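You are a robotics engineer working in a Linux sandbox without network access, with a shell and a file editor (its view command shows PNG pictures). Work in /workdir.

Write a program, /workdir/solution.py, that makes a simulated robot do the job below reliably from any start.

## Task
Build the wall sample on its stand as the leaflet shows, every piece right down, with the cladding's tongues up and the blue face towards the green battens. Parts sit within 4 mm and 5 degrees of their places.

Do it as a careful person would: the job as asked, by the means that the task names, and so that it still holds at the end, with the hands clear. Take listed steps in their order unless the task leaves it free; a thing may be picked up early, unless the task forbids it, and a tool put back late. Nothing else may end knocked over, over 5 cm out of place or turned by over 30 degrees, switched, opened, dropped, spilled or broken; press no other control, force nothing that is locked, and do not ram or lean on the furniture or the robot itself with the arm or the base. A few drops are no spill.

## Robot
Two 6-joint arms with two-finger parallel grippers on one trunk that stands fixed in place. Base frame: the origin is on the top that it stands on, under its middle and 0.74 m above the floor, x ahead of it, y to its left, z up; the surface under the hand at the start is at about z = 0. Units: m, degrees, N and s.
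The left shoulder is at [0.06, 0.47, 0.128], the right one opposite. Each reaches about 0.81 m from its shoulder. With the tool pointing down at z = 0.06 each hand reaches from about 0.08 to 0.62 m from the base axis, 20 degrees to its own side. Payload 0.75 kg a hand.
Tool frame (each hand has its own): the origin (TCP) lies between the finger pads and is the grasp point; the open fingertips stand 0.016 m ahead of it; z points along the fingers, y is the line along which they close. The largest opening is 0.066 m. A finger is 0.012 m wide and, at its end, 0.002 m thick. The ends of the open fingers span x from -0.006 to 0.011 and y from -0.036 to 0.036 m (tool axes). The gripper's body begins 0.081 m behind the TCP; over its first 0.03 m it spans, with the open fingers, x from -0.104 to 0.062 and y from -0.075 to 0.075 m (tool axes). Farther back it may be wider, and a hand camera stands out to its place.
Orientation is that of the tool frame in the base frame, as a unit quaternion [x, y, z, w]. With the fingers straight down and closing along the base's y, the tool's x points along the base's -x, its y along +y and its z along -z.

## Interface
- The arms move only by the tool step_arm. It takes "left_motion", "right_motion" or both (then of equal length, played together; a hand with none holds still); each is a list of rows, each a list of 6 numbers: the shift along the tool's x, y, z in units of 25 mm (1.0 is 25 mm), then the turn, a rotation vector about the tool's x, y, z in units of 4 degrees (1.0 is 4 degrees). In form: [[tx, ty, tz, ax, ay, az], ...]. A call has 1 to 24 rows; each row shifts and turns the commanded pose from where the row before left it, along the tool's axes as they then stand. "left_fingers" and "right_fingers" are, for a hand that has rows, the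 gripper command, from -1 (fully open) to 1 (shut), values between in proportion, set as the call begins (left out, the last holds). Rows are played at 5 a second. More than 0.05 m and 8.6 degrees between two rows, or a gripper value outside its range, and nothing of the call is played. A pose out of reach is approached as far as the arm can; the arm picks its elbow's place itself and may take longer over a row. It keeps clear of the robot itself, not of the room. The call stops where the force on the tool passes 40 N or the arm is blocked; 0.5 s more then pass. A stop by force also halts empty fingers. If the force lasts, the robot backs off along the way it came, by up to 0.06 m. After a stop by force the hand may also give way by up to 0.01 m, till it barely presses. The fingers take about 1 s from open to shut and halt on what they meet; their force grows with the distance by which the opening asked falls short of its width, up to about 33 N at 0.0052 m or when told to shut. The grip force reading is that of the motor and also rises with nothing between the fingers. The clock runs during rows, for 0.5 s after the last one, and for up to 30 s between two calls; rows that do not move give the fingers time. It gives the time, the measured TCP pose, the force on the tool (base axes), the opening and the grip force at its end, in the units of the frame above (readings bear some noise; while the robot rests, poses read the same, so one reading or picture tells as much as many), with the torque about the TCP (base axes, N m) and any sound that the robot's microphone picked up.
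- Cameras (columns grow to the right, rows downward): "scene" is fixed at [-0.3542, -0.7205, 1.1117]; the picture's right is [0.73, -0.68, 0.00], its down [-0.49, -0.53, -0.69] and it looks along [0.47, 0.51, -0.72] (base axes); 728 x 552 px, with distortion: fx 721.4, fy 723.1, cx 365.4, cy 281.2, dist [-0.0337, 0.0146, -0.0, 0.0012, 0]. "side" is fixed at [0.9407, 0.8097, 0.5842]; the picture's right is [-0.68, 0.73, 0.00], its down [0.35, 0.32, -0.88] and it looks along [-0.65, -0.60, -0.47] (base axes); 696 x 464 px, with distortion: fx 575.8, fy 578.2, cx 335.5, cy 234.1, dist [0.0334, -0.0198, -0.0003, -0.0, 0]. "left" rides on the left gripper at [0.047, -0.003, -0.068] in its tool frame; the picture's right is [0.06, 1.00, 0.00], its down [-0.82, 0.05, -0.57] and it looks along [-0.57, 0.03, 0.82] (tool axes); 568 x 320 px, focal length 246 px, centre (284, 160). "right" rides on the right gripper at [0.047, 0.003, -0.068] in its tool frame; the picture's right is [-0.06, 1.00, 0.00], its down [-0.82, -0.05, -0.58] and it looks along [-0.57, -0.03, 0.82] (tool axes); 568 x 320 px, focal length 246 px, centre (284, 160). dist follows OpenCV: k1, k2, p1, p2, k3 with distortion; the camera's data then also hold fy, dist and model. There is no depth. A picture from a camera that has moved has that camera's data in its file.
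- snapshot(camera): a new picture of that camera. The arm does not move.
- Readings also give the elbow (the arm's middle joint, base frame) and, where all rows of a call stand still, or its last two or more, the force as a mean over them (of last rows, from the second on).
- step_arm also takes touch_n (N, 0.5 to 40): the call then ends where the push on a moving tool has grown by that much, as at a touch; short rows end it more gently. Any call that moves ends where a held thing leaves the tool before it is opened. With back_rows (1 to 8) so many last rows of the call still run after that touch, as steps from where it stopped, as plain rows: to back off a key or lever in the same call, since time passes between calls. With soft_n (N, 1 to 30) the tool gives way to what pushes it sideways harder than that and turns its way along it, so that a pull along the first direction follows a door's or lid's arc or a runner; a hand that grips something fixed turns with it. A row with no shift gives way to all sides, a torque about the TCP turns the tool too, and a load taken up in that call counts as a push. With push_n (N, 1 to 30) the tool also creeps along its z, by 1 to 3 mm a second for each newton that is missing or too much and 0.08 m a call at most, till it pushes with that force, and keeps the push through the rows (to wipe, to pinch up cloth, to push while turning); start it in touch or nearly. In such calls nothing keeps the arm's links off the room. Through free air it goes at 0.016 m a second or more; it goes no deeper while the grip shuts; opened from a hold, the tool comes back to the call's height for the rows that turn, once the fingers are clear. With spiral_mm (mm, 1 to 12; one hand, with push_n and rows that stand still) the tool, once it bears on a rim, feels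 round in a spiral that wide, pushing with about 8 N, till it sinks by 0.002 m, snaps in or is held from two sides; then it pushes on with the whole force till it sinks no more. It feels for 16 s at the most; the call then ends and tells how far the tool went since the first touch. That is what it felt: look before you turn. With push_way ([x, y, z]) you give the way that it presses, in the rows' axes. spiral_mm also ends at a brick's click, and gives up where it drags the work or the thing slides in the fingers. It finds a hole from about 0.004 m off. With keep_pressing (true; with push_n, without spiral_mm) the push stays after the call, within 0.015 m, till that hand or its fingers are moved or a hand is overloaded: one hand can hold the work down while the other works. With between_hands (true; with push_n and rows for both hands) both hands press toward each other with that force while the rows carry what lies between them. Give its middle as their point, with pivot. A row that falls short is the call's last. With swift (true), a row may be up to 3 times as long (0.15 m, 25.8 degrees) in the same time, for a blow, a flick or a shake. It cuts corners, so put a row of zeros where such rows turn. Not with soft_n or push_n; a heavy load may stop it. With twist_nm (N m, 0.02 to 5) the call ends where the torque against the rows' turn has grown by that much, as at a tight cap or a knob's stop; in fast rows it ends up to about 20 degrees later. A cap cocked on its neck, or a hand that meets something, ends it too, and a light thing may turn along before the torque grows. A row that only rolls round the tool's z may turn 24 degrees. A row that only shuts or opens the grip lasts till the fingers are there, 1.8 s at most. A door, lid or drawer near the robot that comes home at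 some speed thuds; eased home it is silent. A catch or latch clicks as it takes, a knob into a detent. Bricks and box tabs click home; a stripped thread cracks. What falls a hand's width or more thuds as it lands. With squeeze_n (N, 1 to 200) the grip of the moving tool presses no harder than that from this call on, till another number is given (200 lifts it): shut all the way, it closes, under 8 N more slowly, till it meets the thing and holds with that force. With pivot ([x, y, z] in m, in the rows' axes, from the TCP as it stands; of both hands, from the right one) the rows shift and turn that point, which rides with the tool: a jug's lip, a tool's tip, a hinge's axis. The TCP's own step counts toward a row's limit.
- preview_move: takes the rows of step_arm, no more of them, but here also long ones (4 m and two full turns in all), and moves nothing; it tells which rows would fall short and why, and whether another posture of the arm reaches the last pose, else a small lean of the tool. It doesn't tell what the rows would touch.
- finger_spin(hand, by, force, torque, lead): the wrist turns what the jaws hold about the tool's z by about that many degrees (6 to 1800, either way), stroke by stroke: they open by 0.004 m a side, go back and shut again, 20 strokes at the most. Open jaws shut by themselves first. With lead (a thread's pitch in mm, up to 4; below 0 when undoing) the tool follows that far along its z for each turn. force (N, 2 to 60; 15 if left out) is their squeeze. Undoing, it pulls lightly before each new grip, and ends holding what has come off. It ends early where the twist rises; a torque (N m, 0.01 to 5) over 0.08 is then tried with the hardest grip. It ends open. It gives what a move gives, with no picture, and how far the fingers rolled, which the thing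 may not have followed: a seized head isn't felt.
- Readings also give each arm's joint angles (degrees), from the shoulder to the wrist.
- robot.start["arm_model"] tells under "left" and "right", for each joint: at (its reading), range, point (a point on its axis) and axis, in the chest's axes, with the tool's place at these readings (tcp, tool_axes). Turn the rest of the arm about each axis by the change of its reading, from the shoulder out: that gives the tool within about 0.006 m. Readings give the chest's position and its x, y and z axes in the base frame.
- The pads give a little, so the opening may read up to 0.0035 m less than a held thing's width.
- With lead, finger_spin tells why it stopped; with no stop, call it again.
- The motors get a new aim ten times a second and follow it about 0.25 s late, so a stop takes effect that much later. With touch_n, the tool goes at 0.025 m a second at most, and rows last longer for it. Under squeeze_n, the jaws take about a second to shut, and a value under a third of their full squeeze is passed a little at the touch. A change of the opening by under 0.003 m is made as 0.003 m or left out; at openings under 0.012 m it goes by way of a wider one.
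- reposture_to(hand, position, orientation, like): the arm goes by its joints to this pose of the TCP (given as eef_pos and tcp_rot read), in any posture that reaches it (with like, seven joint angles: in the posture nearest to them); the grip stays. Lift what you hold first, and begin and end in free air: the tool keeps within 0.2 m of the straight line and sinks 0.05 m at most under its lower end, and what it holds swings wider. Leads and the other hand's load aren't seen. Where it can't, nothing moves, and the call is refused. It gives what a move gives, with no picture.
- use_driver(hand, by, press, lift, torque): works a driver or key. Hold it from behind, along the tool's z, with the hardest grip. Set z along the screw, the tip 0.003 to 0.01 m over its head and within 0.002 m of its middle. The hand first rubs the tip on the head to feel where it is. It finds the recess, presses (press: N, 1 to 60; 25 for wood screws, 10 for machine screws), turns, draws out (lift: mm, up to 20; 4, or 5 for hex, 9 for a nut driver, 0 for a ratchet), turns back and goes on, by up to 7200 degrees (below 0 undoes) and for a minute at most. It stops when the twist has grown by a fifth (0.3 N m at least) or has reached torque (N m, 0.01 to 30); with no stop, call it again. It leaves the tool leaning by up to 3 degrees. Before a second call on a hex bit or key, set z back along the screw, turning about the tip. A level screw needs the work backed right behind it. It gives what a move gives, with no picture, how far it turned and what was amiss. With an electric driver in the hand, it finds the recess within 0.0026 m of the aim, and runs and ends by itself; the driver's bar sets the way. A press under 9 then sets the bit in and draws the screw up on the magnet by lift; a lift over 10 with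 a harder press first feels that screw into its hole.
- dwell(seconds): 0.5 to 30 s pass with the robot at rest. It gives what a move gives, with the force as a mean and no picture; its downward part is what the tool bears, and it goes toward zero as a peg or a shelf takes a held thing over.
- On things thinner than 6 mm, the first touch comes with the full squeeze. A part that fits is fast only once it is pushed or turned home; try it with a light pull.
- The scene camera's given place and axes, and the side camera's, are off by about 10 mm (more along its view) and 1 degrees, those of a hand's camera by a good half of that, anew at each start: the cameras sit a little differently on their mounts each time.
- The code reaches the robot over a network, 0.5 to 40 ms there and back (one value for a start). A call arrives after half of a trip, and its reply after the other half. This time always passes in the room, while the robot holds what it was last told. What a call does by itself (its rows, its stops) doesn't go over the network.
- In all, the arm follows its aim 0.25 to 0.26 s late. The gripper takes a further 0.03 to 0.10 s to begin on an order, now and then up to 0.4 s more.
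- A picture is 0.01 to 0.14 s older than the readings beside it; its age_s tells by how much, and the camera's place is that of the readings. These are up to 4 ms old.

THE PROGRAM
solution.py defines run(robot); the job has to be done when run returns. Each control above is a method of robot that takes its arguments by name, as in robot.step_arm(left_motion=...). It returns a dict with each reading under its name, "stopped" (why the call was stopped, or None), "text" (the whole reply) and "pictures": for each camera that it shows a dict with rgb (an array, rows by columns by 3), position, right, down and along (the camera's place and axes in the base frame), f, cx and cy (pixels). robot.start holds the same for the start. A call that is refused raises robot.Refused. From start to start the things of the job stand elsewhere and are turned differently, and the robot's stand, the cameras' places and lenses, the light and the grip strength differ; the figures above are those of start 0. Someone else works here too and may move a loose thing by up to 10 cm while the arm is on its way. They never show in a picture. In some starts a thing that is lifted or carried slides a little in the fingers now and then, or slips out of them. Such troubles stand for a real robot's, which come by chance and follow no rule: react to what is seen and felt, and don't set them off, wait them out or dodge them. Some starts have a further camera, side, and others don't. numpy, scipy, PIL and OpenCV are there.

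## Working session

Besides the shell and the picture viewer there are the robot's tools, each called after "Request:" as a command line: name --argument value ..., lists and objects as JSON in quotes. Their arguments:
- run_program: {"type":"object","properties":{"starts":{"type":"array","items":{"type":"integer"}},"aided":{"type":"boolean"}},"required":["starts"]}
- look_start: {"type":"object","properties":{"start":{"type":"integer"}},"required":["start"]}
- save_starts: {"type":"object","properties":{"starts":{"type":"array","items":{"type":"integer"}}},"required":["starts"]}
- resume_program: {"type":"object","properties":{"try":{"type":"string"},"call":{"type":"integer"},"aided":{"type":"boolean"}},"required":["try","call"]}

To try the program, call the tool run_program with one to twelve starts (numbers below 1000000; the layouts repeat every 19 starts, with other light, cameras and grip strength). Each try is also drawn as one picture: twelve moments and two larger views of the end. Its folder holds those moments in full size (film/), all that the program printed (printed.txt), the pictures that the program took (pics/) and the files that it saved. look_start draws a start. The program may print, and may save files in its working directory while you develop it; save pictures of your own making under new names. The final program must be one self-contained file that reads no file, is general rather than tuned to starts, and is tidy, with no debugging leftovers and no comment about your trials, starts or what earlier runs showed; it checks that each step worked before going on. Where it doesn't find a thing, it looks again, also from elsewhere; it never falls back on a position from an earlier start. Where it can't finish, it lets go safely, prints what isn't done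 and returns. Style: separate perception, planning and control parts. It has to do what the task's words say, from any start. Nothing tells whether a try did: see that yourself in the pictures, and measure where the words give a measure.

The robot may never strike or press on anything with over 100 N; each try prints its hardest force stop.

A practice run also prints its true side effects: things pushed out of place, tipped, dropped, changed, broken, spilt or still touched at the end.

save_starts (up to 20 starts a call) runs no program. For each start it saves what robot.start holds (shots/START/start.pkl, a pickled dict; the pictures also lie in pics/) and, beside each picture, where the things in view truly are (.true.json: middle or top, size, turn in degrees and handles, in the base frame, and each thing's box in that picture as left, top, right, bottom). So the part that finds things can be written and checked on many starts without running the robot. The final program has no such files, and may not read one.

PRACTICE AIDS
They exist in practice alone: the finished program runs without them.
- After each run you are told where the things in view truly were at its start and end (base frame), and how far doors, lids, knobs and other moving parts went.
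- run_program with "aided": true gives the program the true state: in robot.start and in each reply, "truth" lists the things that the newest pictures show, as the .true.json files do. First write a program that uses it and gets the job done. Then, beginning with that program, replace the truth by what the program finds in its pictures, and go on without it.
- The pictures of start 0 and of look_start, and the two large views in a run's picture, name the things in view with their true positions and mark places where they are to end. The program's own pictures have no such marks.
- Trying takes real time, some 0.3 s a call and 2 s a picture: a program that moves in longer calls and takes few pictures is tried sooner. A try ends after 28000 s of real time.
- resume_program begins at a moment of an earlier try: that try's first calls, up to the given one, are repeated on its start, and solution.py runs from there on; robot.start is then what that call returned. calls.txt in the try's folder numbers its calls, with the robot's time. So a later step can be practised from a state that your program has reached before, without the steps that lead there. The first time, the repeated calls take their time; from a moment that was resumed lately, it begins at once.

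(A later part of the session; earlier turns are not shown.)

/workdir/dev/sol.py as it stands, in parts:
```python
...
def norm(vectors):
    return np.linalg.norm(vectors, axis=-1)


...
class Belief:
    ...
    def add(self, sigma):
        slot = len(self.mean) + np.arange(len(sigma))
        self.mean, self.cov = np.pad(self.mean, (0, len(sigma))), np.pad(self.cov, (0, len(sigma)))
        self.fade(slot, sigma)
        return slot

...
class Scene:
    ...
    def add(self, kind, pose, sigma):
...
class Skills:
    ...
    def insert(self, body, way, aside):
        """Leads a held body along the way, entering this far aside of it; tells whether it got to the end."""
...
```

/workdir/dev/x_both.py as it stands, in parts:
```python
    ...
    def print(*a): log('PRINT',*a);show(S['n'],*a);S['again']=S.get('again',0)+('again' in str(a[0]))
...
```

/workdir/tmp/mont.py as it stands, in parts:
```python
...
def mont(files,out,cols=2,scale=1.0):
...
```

Request:
run_program --starts '[95,96,97,98,104,105,106,107,108,109,110,111]'

```text
start 95: the program ran to its end; ended at 1228 s after 905 calls; force stops 0; side effects: none; picture: runs/024_start95/film.png
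truly, at the start (base frame, m): sample stand middle [0.201, 0.095, 0.079], turned 174.0 degrees; plasterboard piece middle [0.285, 0.37, 0.066], turned -90.0 degrees; strand board piece middle [0.285, 0.42, 0.085], turned -90.0 degrees; fibre board piece middle [0.285, 0.31, 0.092], turned -90.0 degrees; treated batten middle [0.218, 0.622, 0.013], turned -132.0 degrees; tenoned stud middle [0.357, -0.105, 0.074], turned 32.0 degrees; treated batten middle [0.333, 0.554, 0.079], turned 23.0 degrees; tenoned stud middle [0.425, -0.188, 0.074], turned -4.0 degrees; insulation block middle [0.566, -0.269, 0.06], turned 7.0 degrees; top plate middle [0.206, -0.324, 0.015], turned -170.0 degrees; cladding board middle [0.219, -0.143, 0.023], turned -2.0 degrees; cladding board middle [0.438, 0.11, 0.023], turned 78.0 degrees; cladding board middle [0.431, -0.017, 0.023], turned -79.0 degrees
truly, at the end (base frame, m): sample stand middle [0.201, 0.096, 0.079], turned 174.0 degrees; plasterboard piece middle [0.284, 0.087, 0.072], turned 174.0 degrees; strand board piece middle [0.265, 0.089, 0.091], turned -6.0 degrees; fibre board piece middle [0.182, 0.098, 0.098], turned 174.0 degrees; treated batten middle [0.15, 0.056, 0.091], turned -5.0 degrees; tenoned stud middle [0.23, 0.147, 0.138], turned -6.0 degrees; treated batten middle [0.158, 0.145, 0.091], turned 174.0 degrees; tenoned stud middle [0.22, 0.04, 0.138], turned -6.0 degrees; insulation block middle [0.225, 0.094, 0.124], turned -6.0 degrees; top plate middle [0.225, 0.093, 0.199], turned -6.0 degrees; cladding board middle [0.127, 0.103, 0.097], turned -6.0 degrees; cladding board middle [0.127, 0.103, 0.057], turned -6.0 degrees; cladding board middle [0.128, 0.103, 0.137], turned -6.0 degrees
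The wall sample is built.

start 96: the program ran to its end; ended at 1729 s after 1200 calls; force stops 0; side effects: none; picture: runs/024_start96/film.png
truly, at the start (base frame, m): sample stand middle [0.208, -0.045, 0.079], turned 87.0 degrees; plasterboard piece middle [0.285, 0.17, 0.066], turned -90.0 degrees; strand board piece middle [0.285, 0.23, 0.085], turned -90.0 degrees; fibre board piece middle [0.285, 0.11, 0.092], turned -90.0 degrees; treated batten middle [0.105, 0.263, 0.019], turned -5.0 degrees; tenoned stud middle [0.388, -0.015, 0.074], turned -126.0 degrees; treated batten middle [0.314, 0.434, 0.079], turned -127.0 degrees; tenoned stud middle [0.448, -0.207, 0.074], turned -57.0 degrees; insulation block middle [0.484, -0.487, 0.06], turned 119.0 degrees; top plate middle [0.331, -0.417, 0.015], turned 171.0 degrees; cladding board middle [0.141, -0.233, 0.023], turned 88.0 degrees; cladding board middle [0.32, -0.229, 0.023], turned -107.0 degrees; cladding board middle [0.215, -0.467, 0.023], turned 177.0 degrees; leaflet middle [0.641, -0.088, 0.133], turned -89.0 degrees
truly, at the end (base frame, m): sample stand middle [0.208, -0.045, 0.079], turned 87.0 degrees; plasterboard piece middle [0.203, -0.127, 0.072], turned 87.0 degrees; strand board piece middle [0.205, -0.109, 0.091], turned -93.0 degrees; fibre board piece middle [0.21, -0.025, 0.098], turned 87.0 degrees; treated batten middle [0.166, 0.006, 0.091], turned -93.0 degrees; tenoned stud middle [0.153, -0.065, 0.138], turned -93.0 degrees; treated batten middle [0.256, 0.0, 0.091], turned -93.0 degrees; tenoned stud middle [0.261, -0.072, 0.138], turned -93.0 degrees; insulation block middle [0.208, -0.068, 0.124], turned -93.0 degrees; top plate middle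 [0.207, -0.068, 0.199], turned -93.0 degrees; cladding board middle [0.213, 0.03, 0.097], turned 86.0 degrees; cladding board middle [0.213, 0.03, 0.057], turned -93.0 degrees; cladding board middle [0.213, 0.03, 0.137], turned -93.0 degrees
Trying the cladding board again: it is not where it was.
Trying the batten again: it is not where it was.
The wall sample is built.

start 97: the program ran to its end; ended at 1283 s after 934 calls; force stops 0; side effects: none; picture: runs/024_start97/film.png
truly, at the start (base frame, m): sample stand middle [0.27, 0.135, 0.079], turned 168.0 degrees; plasterboard piece middle [0.285, 0.37, 0.066], turned -90.0 degrees; strand board piece middle [0.285, 0.42, 0.085], turned -90.0 degrees; fibre board piece middle [0.285, 0.31, 0.092], turned -90.0 degrees; treated batten middle [0.181, 0.578, 0.079], turned 36.0 degrees; tenoned stud middle [0.448, 0.066, 0.074], turned 107.0 degrees; treated batten middle [0.299, 0.591, 0.079], turned 32.0 degrees; tenoned stud middle [0.336, -0.264, 0.074], turned 89.0 degrees; insulation block middle [0.466, -0.174, 0.06], turned -141.0 degrees; top plate middle [0.089, -0.284, 0.015], turned 47.0 degrees; cladding board middle [0.199, -0.029, 0.023], turned -102.0 degrees; cladding board middle [0.377, -0.118, 0.023], turned -173.0 degrees; cladding board middle [0.194, -0.143, 0.023], turned -80.0 degrees
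truly, at the end (base frame, m): sample stand middle [0.27, 0.134, 0.079], turned 168.0 degrees; plasterboard piece middle [0.351, 0.117, 0.072], turned -12.0 degrees; strand board piece middle [0.333, 0.121, 0.091], turned -12.0 degrees; fibre board piece middle [0.25, 0.139, 0.098], turned 168.0 degrees; treated batten middle [0.214, 0.1, 0.091], turned 168.0 degrees; tenoned stud middle [0.305, 0.182, 0.138], turned 168.0 degrees; treated batten middle [0.233, 0.188, 0.091], turned 167.0 degrees; tenoned stud middle [0.282, 0.077, 0.138], turned 168.0 degrees; insulation block middle [0.294, 0.13, 0.124], turned -12.0 degrees; top plate middle [0.294, 0.13, 0.199], turned 168.0 degrees; cladding board middle [0.197, 0.149, 0.057], turned -12.0 degrees; cladding board middle [0.197, 0.149, 0.137], turned 168.0 degrees; cladding board middle [0.197, 0.149, 0.097], turned -12.0 degrees
The wall sample is built.

start 98: the program ran to its end; ended at 1223 s after 908 calls; force stops 0; side effects: none; picture: runs/024_start98/film.png
truly, at the start (base frame, m): sample stand middle [0.242, 0.025, 0.079], turned -93.0 degrees; plasterboard piece middle [0.285, 0.27, 0.066], turned -90.0 degrees; strand board piece middle [0.285, 0.33, 0.085], turned -90.0 degrees; fibre board piece middle [0.285, 0.21, 0.092], turned -90.0 degrees; treated batten middle [0.338, 0.477, 0.028], turned 90.0 degrees; tenoned stud middle [0.427, -0.184, 0.074], turned 90.0 degrees; treated batten middle [0.476, 0.257, 0.079], turned 22.0 degrees; tenoned stud middle [0.392, -0.276, 0.074], turned -118.0 degrees; insulation block middle [0.518, -0.423, 0.06], turned 142.0 degrees; top plate middle [0.269, -0.328, 0.015], turned 31.0 degrees; cladding board middle [0.259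, -0.156, 0.023], turned -61.0 degrees; cladding board middle [0.074, -0.245, 0.023], turned -51.0 degrees; cladding board middle [0.401, -0.044, 0.023], turned 171.0 degrees; leaflet middle [0.618, 0.052, 0.133], turned -88.0 degrees
truly, at the end (base frame, m): sample stand middle [0.242, 0.025, 0.079], turned -93.0 degrees; plasterboard piece middle [0.247, 0.108, 0.072], turned -93.0 degrees; strand board piece middle [0.246, 0.09, 0.091], turned 87.0 degrees; fibre board piece middle [0.241, 0.005, 0.098], turned -93.0 degrees; treated batten middle [0.285, -0.025, 0.091], turned 87.0 degrees; tenoned stud middle [0.297, 0.046, 0.138], turned 87.0 degrees; treated batten middle [0.195, -0.02, 0.091], turned -93.0 degrees; tenoned stud middle [0.19, 0.052, 0.138], turned -93.0 degrees; insulation block middle [0.243, 0.049, 0.124], turned 87.0 degrees; top plate middle [0.244, 0.049, 0.199], turned -93.0 degrees; cladding board middle [0.238, -0.049, 0.057], turned 87.0 degrees; cladding board middle [0.238, -0.049, 0.137], turned -93.0 degrees; cladding board middle [0.239, -0.049, 0.097], turned 87.0 degrees
The wall sample is built.

start 104: the program ran to its end; ended at 1263 s after 909 calls; force stops 0; side effects: none; picture: runs/024_start104/film.png
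truly, at the start (base frame, m): sample stand middle [0.253, 0.017, 0.079], turned -81.0 degrees; plasterboard piece middle [0.285, 0.27, 0.066], turned -90.0 degrees; strand board piece middle [0.285, 0.33, 0.085], turned -90.0 degrees; fibre board piece middle [0.285, 0.21, 0.092], turned -90.0 degrees; treated batten middle [0.301, 0.528, 0.079], turned -13.0 degrees; tenoned stud middle [0.491, 0.044, 0.074], turned 16.0 degrees; treated batten middle [0.51, 0.223, 0.079], turned -79.0 degrees; tenoned stud middle [0.143, -0.295, 0.074], turned 121.0 degrees; insulation block middle [0.359, -0.45, 0.06], turned -32.0 degrees; top plate middle [0.445, -0.196, 0.015], turned -66.0 degrees; cladding board middle [0.249, -0.16, 0.023], turned -104.0 degrees; cladding board middle [0.435, -0.316, 0.023], turned 81.0 degrees; cladding board middle [0.213, -0.488, 0.023], turned -14.0 degrees; leaflet middle [0.662, 0.029, 0.133], turned -90.0 degrees
truly, at the end (base frame, m): sample stand middle [0.253, 0.017, 0.079], turned -81.0 degrees; plasterboard piece middle [0.24, 0.099, 0.072], turned -81.0 degrees; strand board piece middle [0.243, 0.081, 0.091], turned 99.0 degrees; fibre board piece middle [0.256, -0.003, 0.098], turned -81.0 degrees; treated batten middle [0.305, -0.023, 0.091], turned -81.0 degrees; tenoned stud middle [0.302, 0.049, 0.138], turned -81.0 degrees; treated batten middle [0.216, -0.037, 0.091], turned -81.0 degrees; tenoned stud middle [0.196, 0.032, 0.138], turned 99.0 degrees; insulation block middle [0.249, 0.04, 0.124], turned -81.0 degrees; top plate middle [0.249, 0.041, 0.199], turned -81.0 degrees; cladding board middle [0.265, -0.056, 0.097], turned 99.0 degrees; cladding board middle [0.265, -0.056, 0.057], turned 99.0 degrees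; cladding board middle [0.264, -0.057, 0.137], turned -81.0 degrees
The wall sample is built.

start 105: the program ran to its end; ended at 1322 s after 991 calls; force stops 0; side effects: none; picture: runs/024_start105/film.png
truly, at the start (base frame, m): sample stand middle [0.275, 0.048, 0.079], turned -83.0 degrees; plasterboard piece middle [0.285, 0.27, 0.066], turned -90.0 degrees; strand board piece middle [0.285, 0.33, 0.085], turned -90.0 degrees; fibre board piece middle [0.285, 0.21, 0.092], turned -90.0 degrees; treated batten middle [0.24, 0.395, 0.085], turned -90.0 degrees; tenoned stud middle [0.494, 0.116, 0.074], turned -148.0 degrees; treated batten middle [0.456, 0.23, 0.079], turned 156.0 degrees; tenoned stud middle [0.48, -0.033, 0.074], turned -29.0 degrees; insulation block middle [0.357, -0.388, 0.06], turned -106.0 degrees; top plate middle [0.208, -0.429, 0.015], turned -178.0 degrees; cladding board middle [0.26, -0.157, 0.023], turned 72.0 degrees; cladding board middle [0.488, -0.185, 0.023], turned -97.0 degrees; cladding board middle [0.176, -0.288, 0.023], turned 77.0 degrees; leaflet middle [0.655, 0.077, 0.133], turned -89.0 degrees
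truly, at the end (base frame, m): sample stand middle [0.275, 0.048, 0.079], turned -83.0 degrees; plasterboard piece middle [0.264, 0.129, 0.072], turned -83.0 degrees; strand board piece middle [0.267, 0.112, 0.091], turned 97.0 degrees; fibre board piece middle [0.278, 0.028, 0.098], turned -83.0 degrees; treated batten middle [0.326, 0.006, 0.091], turned 97.0 degrees; tenoned stud middle [0.219, 0.064, 0.138], turned 98.0 degrees; treated batten middle [0.236, -0.005, 0.091], turned 97.0 degrees; tenoned stud middle [0.325, 0.078, 0.138], turned -82.0 degrees; insulation block middle [0.271, 0.071, 0.124], turned 98.0 degrees; top plate middle [0.272, 0.071, 0.199], turned -83.0 degrees; cladding board middle [0.285, -0.026, 0.097], turned -83.0 degrees; cladding board middle [0.285, -0.026, 0.057], turned -83.0 degrees; cladding board middle [0.285, -0.026, 0.137], turned -83.0 degrees
Trying the top plate again: it is not where it was.
The wall sample is built.

start 106: the program ran to its end; ended at 1290 s after 901 calls; force stops 0; side effects: none; picture: runs/024_start106/film.png
truly, at the start (base frame, m): sample stand middle [0.195, -0.086, 0.079], turned -100.0 degrees; plasterboard piece middle [0.285, 0.17, 0.066], turned -90.0 degrees; strand board piece middle [0.285, 0.23, 0.085], turned -90.0 degrees; fibre board piece middle [0.285, 0.11, 0.092], turned -90.0 degrees; treated batten middle [0.222, 0.402, 0.079], turned -146.0 degrees; tenoned stud middle [0.611, -0.263, 0.074], turned -138.0 degrees; treated batten middle [0.457, 0.348, 0.079], turned -64.0 degrees; tenoned stud middle [0.452, 0.078, 0.074], turned -168.0 degrees; insulation block middle [0.286, -0.587, 0.06], turned 77.0 degrees; top plate middle [0.272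, -0.374, 0.015], turned 180.0 degrees; cladding board middle [0.237, -0.246, 0.023], turned -86.0 degrees; cladding board middle [0.024, -0.285, 0.023], turned -2.0 degrees; cladding board middle [0.402, -0.291, 0.023], turned 133.0 degrees; leaflet middle [0.644, 0.039, 0.133], turned -95.0 degrees
truly, at the end (base frame, m): sample stand middle [0.195, -0.086, 0.079], turned -100.0 degrees; plasterboard piece middle [0.209, -0.004, 0.072], turned -100.0 degrees; strand board piece middle [0.206, -0.023, 0.091], turned -100.0 degrees; fibre board piece middle [0.191, -0.106, 0.098], turned -100.0 degrees; treated batten middle [0.23, -0.141, 0.091], turned -100.0 degrees; tenoned stud middle [0.252, -0.072, 0.138], turned -100.0 degrees; treated batten middle [0.142, -0.125, 0.091], turned 80.0 degrees; tenoned stud middle [0.146, -0.053, 0.138], turned 80.0 degrees; insulation block middle [0.198, -0.063, 0.124], turned 80.0 degrees; top plate middle [0.199, -0.063, 0.199], turned 80.0 degrees; cladding board middle [0.182, -0.159, 0.097], turned 80.0 degrees; cladding board middle [0.182, -0.159, 0.137], turned -100.0 degrees; cladding board middle [0.181, -0.159, 0.057], turned -100.0 degrees
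The wall sample is built.

start 107: the program ran to its end; ended at 1428 s after 1030 calls; force stops 0; side effects: none; picture: runs/024_start107/film.png
truly, at the start (base frame, m): sample stand middle [0.251, 0.161, 0.079], turned -94.0 degrees; plasterboard piece middle [0.285, 0.37, 0.066], turned -90.0 degrees; strand board piece middle [0.285, 0.42, 0.085], turned -90.0 degrees; fibre board piece middle [0.285, 0.31, 0.092], turned -90.0 degrees; treated batten middle [0.22, 0.583, 0.079], turned -37.0 degrees; tenoned stud middle [0.479, -0.057, 0.074], turned 63.0 degrees; treated batten middle [0.47, 0.486, 0.079], turned -21.0 degrees; tenoned stud middle [0.406, -0.168, 0.074], turned -89.0 degrees; insulation block middle [0.31, -0.251, 0.06], turned 60.0 degrees; top plate middle [0.148, -0.208, 0.015], turned -108.0 degrees; cladding board middle [0.433, 0.094, 0.023], turned 32.0 degrees; cladding board middle [0.502, -0.254, 0.023], turned -170.0 degrees; cladding board middle [0.256, -0.054, 0.023], turned -9.0 degrees
truly, at the end (base frame, m): sample stand middle [0.251, 0.16, 0.079], turned -94.0 degrees; plasterboard piece middle [0.257, 0.243, 0.072], turned -94.0 degrees; strand board piece middle [0.256, 0.225, 0.091], turned -94.0 degrees; fibre board piece middle [0.25, 0.14, 0.098], turned -94.0 degrees; treated batten middle [0.293, 0.11, 0.091], turned 86.0 degrees; tenoned stud middle [0.306, 0.181, 0.138], turned 86.0 degrees; treated batten middle [0.203, 0.116, 0.091], turned -94.0 degrees; tenoned stud middle [0.199, 0.188, 0.138], turned 86.0 degrees; insulation block middle [0.253, 0.184, 0.124], turned -94.0 degrees; top plate middle [0.253, 0.184, 0.199], turned 86.0 degrees; cladding board middle [0.246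, 0.085, 0.057], turned -94.0 degrees; cladding board middle [0.247, 0.085, 0.137], turned -94.0 degrees; cladding board middle [0.246, 0.086, 0.097], turned -94.0 degrees
Trying the strand board again: it is not where it was.
The wall sample is built.

start 108: the program ran to its end; ended at 1466 s after 1049 calls; force stops 0; side effects: none; picture: runs/024_start108/film.png
truly, at the start (base frame, m): sample stand middle [0.314, -0.078, 0.079], turned -90.0 degrees; plasterboard piece middle [0.285, 0.17, 0.066], turned -90.0 degrees; strand board piece middle [0.285, 0.23, 0.085], turned -90.0 degrees; fibre board piece middle [0.285, 0.11, 0.092], turned -90.0 degrees; treated batten middle [0.093, 0.346, 0.079], turned -13.0 degrees; tenoned stud middle [0.486, 0.071, 0.074], turned -6.0 degrees; treated batten middle [0.33, 0.379, 0.079], turned -166.0 degrees; tenoned stud middle [0.237, -0.369, 0.029], turned 80.0 degrees; insulation block middle [0.448, -0.463, 0.06], turned 169.0 degrees; top plate middle [0.393, -0.345, 0.015], turned -63.0 degrees; cladding board middle [0.171, -0.319, 0.023], turned 130.0 degrees; cladding board middle [0.118, -0.116, 0.023], turned 180.0 degrees; cladding board middle [0.42, -0.569, 0.023], turned 97.0 degrees; leaflet middle [0.655, -0.079, 0.133], turned -90.0 degrees
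truly, at the end (base frame, m): sample stand middle [0.314, -0.078, 0.079], turned -90.0 degrees; plasterboard piece middle [0.314, 0.005, 0.072], turned 90.0 degrees; strand board piece middle [0.314, -0.014, 0.091], turned -90.0 degrees; fibre board piece middle [0.314, -0.098, 0.098], turned -90.0 degrees; treated batten middle [0.359, -0.125, 0.091], turned -90.0 degrees; tenoned stud middle [0.26, -0.055, 0.138], turned -90.0 degrees; treated batten middle [0.269, -0.126, 0.091], turned 91.0 degrees; tenoned stud middle [0.367, -0.054, 0.138], turned 90.0 degrees; insulation block middle [0.314, -0.054, 0.124], turned -90.0 degrees; top plate middle [0.314, -0.054, 0.199], turned 90.0 degrees; cladding board middle [0.315, -0.152, 0.097], turned 90.0 degrees; cladding board middle [0.314, -0.152, 0.137], turned -90.0 degrees; cladding board middle [0.315, -0.152, 0.057], turned 90.0 degrees
The wall sample is built.

start 109: the program ran to its end; ended at 1247 s after 910 calls; force stops 0; side effects: none; picture: runs/024_start109/film.png
truly, at the start (base frame, m): sample stand middle [0.189, 0.074, 0.079], turned -4.0 degrees; plasterboard piece middle [0.285, 0.27, 0.066], turned -90.0 degrees; strand board piece middle [0.285, 0.33, 0.085], turned -90.0 degrees; fibre board piece middle [0.285, 0.21, 0.092], turned -90.0 degrees; treated batten middle [0.007, 0.339, 0.079], turned 120.0 degrees; tenoned stud middle [0.362, -0.043, 0.074], turned -171.0 degrees; treated batten middle [0.33, 0.395, 0.085], turned -90.0 degrees; tenoned stud middle [0.506, -0.365, 0.074], turned -99.0 degrees; insulation block middle [0.465, -0.175, 0.06], turned 1.0 degrees; top plate middle [0.29, -0.461, 0.015], turned -129.0 degrees; cladding board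 middle [0.234, -0.121, 0.023], turned -72.0 degrees; cladding board middle [0.322, -0.286, 0.023], turned -167.0 degrees; cladding board middle [0.025, -0.207, 0.023], turned 5.0 degrees; leaflet middle [0.641, 0.089, 0.133], turned -88.0 degrees
truly, at the end (base frame, m): sample stand middle [0.189, 0.074, 0.079], turned -4.0 degrees; plasterboard piece middle [0.107, 0.08, 0.072], turned 176.0 degrees; strand board piece middle [0.125, 0.079, 0.091], turned 176.0 degrees; fibre board piece middle [0.209, 0.073, 0.098], turned -4.0 degrees; treated batten middle [0.24, 0.116, 0.091], turned -4.0 degrees; tenoned stud middle [0.162, 0.023, 0.138], turned 176.0 degrees; treated batten middle [0.234, 0.026, 0.091], turned 176.0 degrees; tenoned stud middle [0.169, 0.129, 0.138], turned 176.0 degrees; insulation block middle [0.165, 0.076, 0.124], turned -4.0 degrees; top plate middle [0.166, 0.076, 0.199], turned 176.0 degrees; cladding board middle [0.264, 0.07, 0.097], turned -4.0 degrees; cladding board middle [0.263, 0.069, 0.057], turned -4.0 degrees; cladding board middle [0.264, 0.07, 0.137], turned -4.0 degrees
The wall sample is built.

start 110: the program ran to its end; ended at 1356 s after 953 calls; force stops 0; side effects: none; picture: runs/024_start110/film.png
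truly, at the start (base frame, m): sample stand middle [0.287, 0.142, 0.079], turned 91.0 degrees; plasterboard piece middle [0.285, 0.37, 0.066], turned -90.0 degrees; strand board piece middle [0.285, 0.42, 0.085], turned -90.0 degrees; fibre board piece middle [0.285, 0.31, 0.092], turned -90.0 degrees; treated batten middle [0.193, 0.581, 0.079], turned -104.0 degrees; tenoned stud middle [0.387, -0.127, 0.074], turned 80.0 degrees; treated batten middle [0.434, 0.475, 0.079], turned 77.0 degrees; tenoned stud middle [0.475, -0.153, 0.074], turned 56.0 degrees; insulation block middle [0.4, -0.355, 0.06], turned 1.0 degrees; top plate middle [0.079, -0.275, 0.015], turned -10.0 degrees; cladding board middle [0.216, -0.261, 0.023], turned 41.0 degrees; cladding board middle [0.172, -0.036, 0.023], turned -90.0 degrees; cladding board middle [0.164, -0.096, 0.023], turned -103.0 degrees; leaflet middle [0.623, 0.246, 0.133], turned -78.0 degrees
truly, at the end (base frame, m): sample stand middle [0.287, 0.142, 0.079], turned 91.0 degrees; plasterboard piece middle [0.288, 0.059, 0.072], turned 91.0 degrees; strand board piece middle [0.288, 0.078, 0.091], turned 91.0 degrees; fibre board piece middle [0.287, 0.162, 0.098], turned 91.0 degrees; treated batten middle [0.241, 0.189, 0.091], turned 91.0 degrees; tenoned stud middle [0.341, 0.119, 0.138], turned 91.0 degrees; treated batten middle [0.332, 0.19, 0.091], turned -89.0 degrees; tenoned stud middle [0.234, 0.117, 0.138], turned 91.0 degrees; insulation block middle [0.287, 0.12, 0.124], turned 90.0 degrees; top plate middle [0.288, 0.118, 0.199], turned 91.0 degrees; cladding board middle [0.287, 0.217, 0.137], turned 91.0 degrees; cladding board middle [0.287, 0.216, 0.057], turned 91.0 degrees; cladding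 board middle [0.286, 0.217, 0.097], turned 91.0 degrees
The wall sample is built.

start 111: the program ran to its end; ended at 1272 s after 910 calls; force stops 0; side effects: none; picture: runs/024_start111/film.png
truly, at the start (base frame, m): sample stand middle [0.196, -0.022, 0.079], turned -76.0 degrees; plasterboard piece middle [0.285, 0.22, 0.066], turned -90.0 degrees; strand board piece middle [0.285, 0.28, 0.085], turned -90.0 degrees; fibre board piece middle [0.285, 0.16, 0.092], turned -90.0 degrees; treated batten middle [0.175, 0.327, 0.079], turned 4.0 degrees; tenoned stud middle [0.105, -0.272, 0.074], turned 51.0 degrees; treated batten middle [0.42, 0.33, 0.079], turned -19.0 degrees; tenoned stud middle [0.473, -0.072, 0.074], turned 9.0 degrees; insulation block middle [0.304, -0.319, 0.06], turned -82.0 degrees; top plate middle [0.279, -0.455, 0.015], turned 147.0 degrees; cladding board middle [0.249, -0.195, 0.023], turned -97.0 degrees; cladding board middle [0.24, -0.251, 0.023], turned -96.0 degrees; cladding board middle [0.411, -0.271, 0.023], turned -167.0 degrees; leaflet middle [0.651, -0.159, 0.133], turned -91.0 degrees
truly, at the end (base frame, m): sample stand middle [0.196, -0.022, 0.079], turned -76.0 degrees; plasterboard piece middle [0.176, 0.058, 0.072], turned -76.0 degrees; strand board piece middle [0.18, 0.041, 0.091], turned 104.0 degrees; fibre board piece middle [0.201, -0.041, 0.098], turned -76.0 degrees; treated batten middle [0.164, -0.079, 0.091], turned -76.0 degrees; tenoned stud middle [0.242, 0.014, 0.138], turned -76.0 degrees; treated batten middle [0.252, -0.057, 0.091], turned -76.0 degrees; tenoned stud middle [0.138, -0.012, 0.138], turned 104.0 degrees; insulation block middle [0.19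, 0.0, 0.124], turned 104.0 degrees; top plate middle [0.19, 0.001, 0.199], turned 104.0 degrees; cladding board middle [0.214, -0.094, 0.057], turned 104.0 degrees; cladding board middle [0.215, -0.094, 0.137], turned 104.0 degrees; cladding board middle [0.215, -0.094, 0.097], turned -76.0 degrees
The wall sample is built.
```

```bash
cd /workdir && cat > tmp/chk.py <<'EOF'
import sys,numpy as np
# rows: start: stand x y yaw | pl st fi ba stud ba stud in plate cl cl cl  (x y z yaw each, mm)
names='plaster strand fibre batten stud batten stud insul plate clad clad clad'.split()
P={'plaster':[(-82.4,0,72)],'strand':[(-64.5,0,91)],'fibre':[(20,0,98)],'batten':[(47.5,44.7,91),(47.5,-44.7,91)],
   'stud':[(-24,53.5,138),(-24,-53.5,138)],'insul':[(-24,0,124)],'plate':[(-24,0,199)],'clad':[(74.2,0,z) for z in (57,97,137)]}
for line in open(sys.argv[1]):
    if not line.strip(): continue
    s,rest=line.split(':');parts=[list(map(float,p.split())) for p in rest.split(';')]
    sx,sy,yaw=parts[0];c,n=np.cos(np.radians(yaw)),np.sin(np.radians(yaw))
    used=set();worst=(0,'');wa=0;wz=0
    for name,(x,y,z,a) in zip(names,parts[1:]):
        l=np.array([c*(x-sx)+n*(y-sy),-n*(x-sx)+c*(y-sy),z])
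        d=[np.linalg.norm(l-p) for p in P[name]];i=int(np.argmin(d));used.add((name,i))
        m=360 if name=='fibre' else 180
        wa=max(wa,abs((a-yaw+m/2)%m-m/2));worst=max(worst,(round(d[i],1),name));wz=max(wz,abs(z-P[name][i][2]))
    print(s,'places filled',len(used),'worst mm',worst,'worst z',wz,'worst yaw',wa)
EOF
cat > tmp/t024.txt <<'EOF'
95: 201 96 174; 284 87 72 174; 265 89 91 -6; 182 98 98 174; 150 56 91 -5; 230 147 138 -6; 158 145 91 174; 220 40 138 -6; 225 94 124 -6; 225 93 199 -6; 127 103 97 -6; 127 103 57 -6; 128 103 137 -6
96: 208 -45 87; 203 -127 72 87; 205 -109 91 -93; 210 -25 98 87; 166 6 91 -93; 153 -65 138 -93; 256 0 91 -93; 261 -72 138 -93; 208 -68 124 -93; 207 -68 199 -93; 213 30 97 86; 213 30 57 -93; 213 30 137 -93
97: 270 134 168; 351 117 72 -12; 333 121 91 -12; 250 139 98 168; 214 100 91 168; 305 182 138 168; 233 188 91 167; 282 77 138 168; 294 130 124 -12; 294 130 199 168; 197 149 57 -12; 197 149 137 168; 197 149 97 -12
98: 242 25 -93; 247 108 72 -93; 246 90 91 87; 241 5 98 -93; 285 -25 91 87; 297 46 138 87; 195 -20 91 -93; 190 52 138 -93; 243 49 124 87; 244 49 199 -93; 238 -49 57 87; 238 -49 137 -93; 239 -49 97 87
104: 253 17 -81; 240 99 72 -81; 243 81 91 99; 256 -3 98 -81; 305 -23 91 -81; 302 49 138 -81; 216 -37 91 -81; 196 32 138 99; 249 40 124 -81; 249 41 199 -81; 265 -56 97 99; 265 -56 57 99; 264 -57 137 -81
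105: 275 48 -83; 264 129 72 -83; 267 112 91 97; 278 28 98 -83; 326 6 91 97; 219 64 138 98; 236 -5 91 97; 325 78 138 -82; 271 71 124 98; 272 71 199 -83; 285 -26 97 -83; 285 -26 57 -83; 285 -26 137 -83
106: 195 -86 -100; 209 -4 72 -100; 206 -23 91 -100; 191 -106 98 -100; 230 -141 91 -100; 252 -72 138 -100; 142 -125 91 80; 146 -53 138 80; 198 -63 124 80; 199 -63 199 80; 182 -159 97 80; 182 -159 137 -100; 181 -159 57 -100
107: 251 160 -94; 257 243 72 -94; 256 225 91 -94; 250 140 98 -94; 293 110 91 86; 306 181 138 86; 203 116 91 -94; 199 188 138 86; 253 184 124 -94; 253 184 199 86; 246 85 57 -94; 247 85 137 -94; 246 86 97 -94
108: 314 -78 -90; 314 5 72 90; 314 -14 91 -90; 314 -98 98 -90; 359 -125 91 -90; 260 -55 138 -90; 269 -126 91 91; 367 -54 138 90; 314 -54 124 -90; 314 -54 199 90; 315 -152 97 90; 314 -152 137 -90; 315 -152 57 90
109: 189 74 -4; 107 80 72 176; 125 79 91 176; 209 73 98 -4; 240 116 91 -4; 162 23 138 176; 234 26 91 176; 169 129 138 176; 165 76 124 -4; 166 76 199 176; 264 70 97 -4; 263 69 57 -4; 264 70 137 -4
110: 287 142 91; 288 59 72 91; 288 78 91 91; 287 162 98 91; 241 189 91 91; 341 119 138 91; 332 190 91 -89; 234 117 138 91; 287 120 124 90; 288 118 199 91; 287 217 137 91; 287 216 57 91; 286 217 97 91
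111: 196 -22 -76; 176 58 72 -76; 180 41 91 104; 201 -41 98 -76; 164 -79 91 -76; 242 14 138 -76; 252 -57 91 -76; 138 -12 138 104; 190 0 124 104; 190 1 199 104; 214 -94 57 104; 215 -94 137 104; 215 -94 97 -76
EOF
python3 tmp/chk.py tmp/t024.txt; ls runs/024_start96 runs/024_start96/film; for s in 96 105 107; do cat runs/024_start$s/printed.txt; done
```

```text
95 places filled 12 worst mm (np.float64(1.1), 'plaster') worst z 0 worst yaw 1.0
96 places filled 12 worst mm (np.float64(1.6), 'insul') worst z 0 worst yaw 1.0
97 places filled 12 worst mm (np.float64(1.1), 'plate') worst z 0 worst yaw 1.0
98 places filled 12 worst mm (np.float64(1.0), 'plaster') worst z 0 worst yaw 0
104 places filled 12 worst mm (np.float64(0.9), 'clad') worst z 0 worst yaw 0
105 places filled 12 worst mm (np.float64(1.4), 'insul') worst z 0 worst yaw 1.0
106 places filled 12 worst mm (np.float64(1.3), 'insul') worst z 0 worst yaw 0
107 places filled 12 worst mm (np.float64(1.5), 'clad') worst z 0 worst yaw 0
108 places filled 12 worst mm (np.float64(1.1), 'stud') worst z 0 worst yaw 1.0
109 places filled 12 worst mm (np.float64(1.5), 'clad') worst z 0 worst yaw 0
110 places filled 12 worst mm (np.float64(2.0), 'insul') worst z 0 worst yaw 1.0
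111 places filled 12 worst mm (np.float64(1.3), 'insul') worst z 0 worst yaw 0
runs/024_start96:
calls.txt
film
film.png
pics
printed.txt
solution.py

runs/024_start96/film:
00_0s.png
01_44s.png
02_98s.png
03_182s.png
04_281s.png
05_395s.png
06_614s.png
07_845s.png
08_1041s.png
09_1217s.png
10_1500s.png
11_1729s.png
Trying the cladding board again: it is not where it was.
Trying the batten again: it is not where it was.
The wall sample is built.
Trying the top plate again: it is not where it was.
The wall sample is built.
Trying the strand board again: it is not where it was.
The wall sample is built.
```

View /workdir/runs/024_start96/film.png

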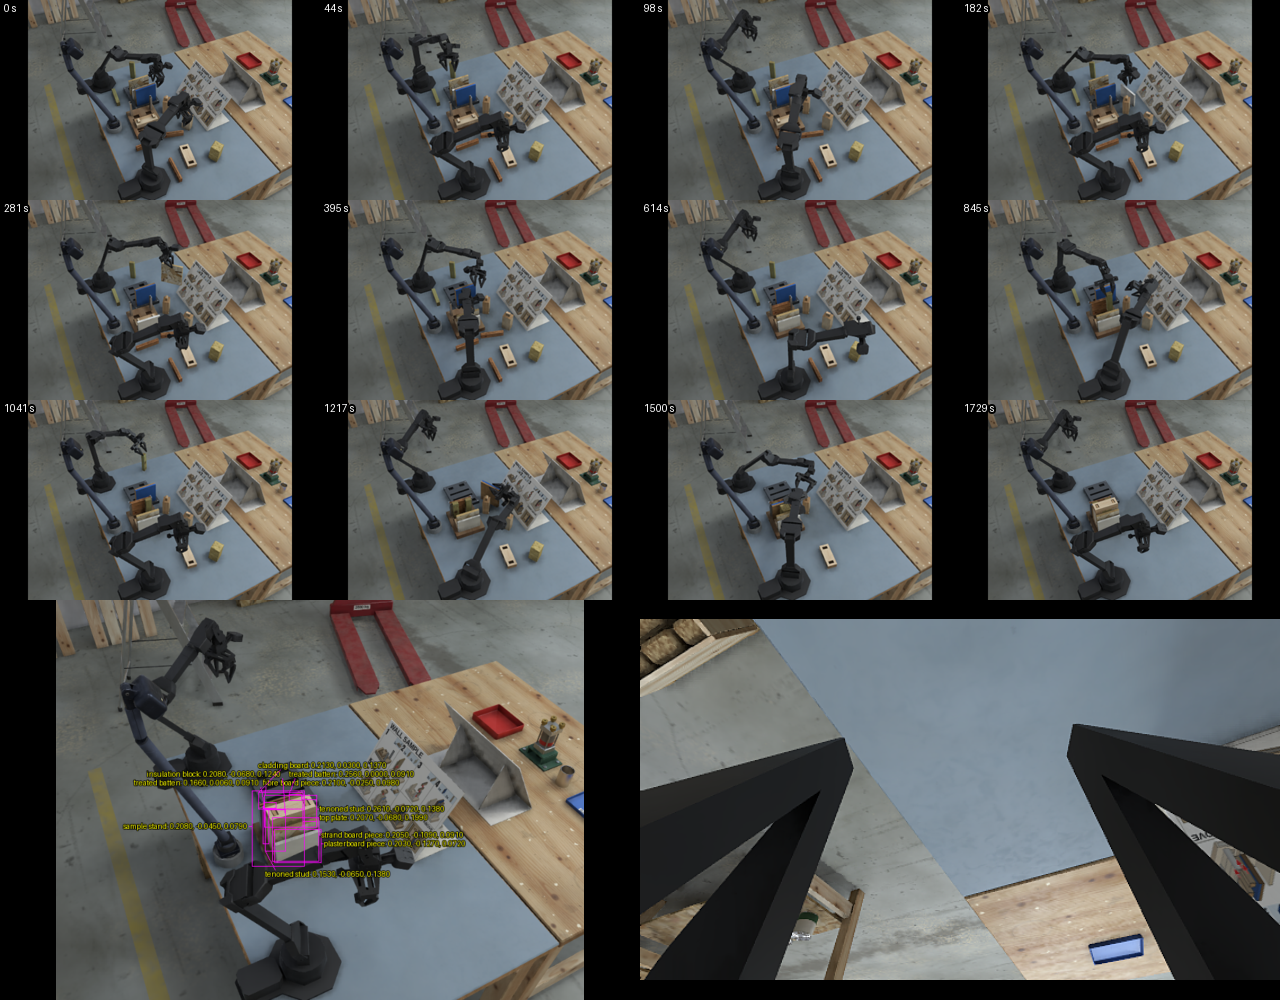

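```bash
cd /workdir && ls runs/024_start96/pics | tail -5; ls runs/024_start96/pics | wc -l; cat tmp/mont.py; du -sh runs; df -h /workdir | tail -1
```

```text
989_right.png
991_right.json
991_right.png
996_right.json
996_right.png
784
import sys,cv2,numpy as np
def mont(files,out,cols=2,scale=1.0):
    ims=[cv2.imread(f) if isinstance(f,str) else f for f in files]
    h=max(i.shape[0] for i in ims);w=max(i.shape[1] for i in ims)
    rows=(len(ims)+cols-1)//cols
    M=np.zeros((rows*h,cols*w,3),np.uint8)
    for k,i in enumerate(ims):
        M[k//cols*h:k//cols*h+i.shape[0],k%cols*w:k%cols*w+i.shape[1]]=i
    if scale!=1: M=cv2.resize(M,None,fx=scale,fy=scale,interpolation=cv2.INTER_CUBIC if scale>1 else cv2.INTER_AREA)
    cv2.imwrite(out,M)
if __name__=='__main__':
    mont(sys.argv[4:],sys.argv[1],int(sys.argv[2]),float(sys.argv[3]))
16G	runs
/dev/vda        252G   18G   65G  21% /
```

```bash
cd /workdir && python3 - <<'EOF'
import sys,glob,re
sys.path.insert(0,'tmp')
from mont import mont
fs=[]
for s in (95,96,97,98,104,105,106,107,108,109,110,111):
    p=sorted(glob.glob(f'runs/024_start{s}/pics/*.png'),key=lambda f:int(re.findall(r'/(\d+)_',f)[-1]))
    fs.append(p[-2]); fs.append(p[-1])
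mont(fs[:12],'tmp/end024a.png',3,1.0);mont(fs[12:],'tmp/end024b.png',3,1.0)
EOF
```

```text
(no output)
```

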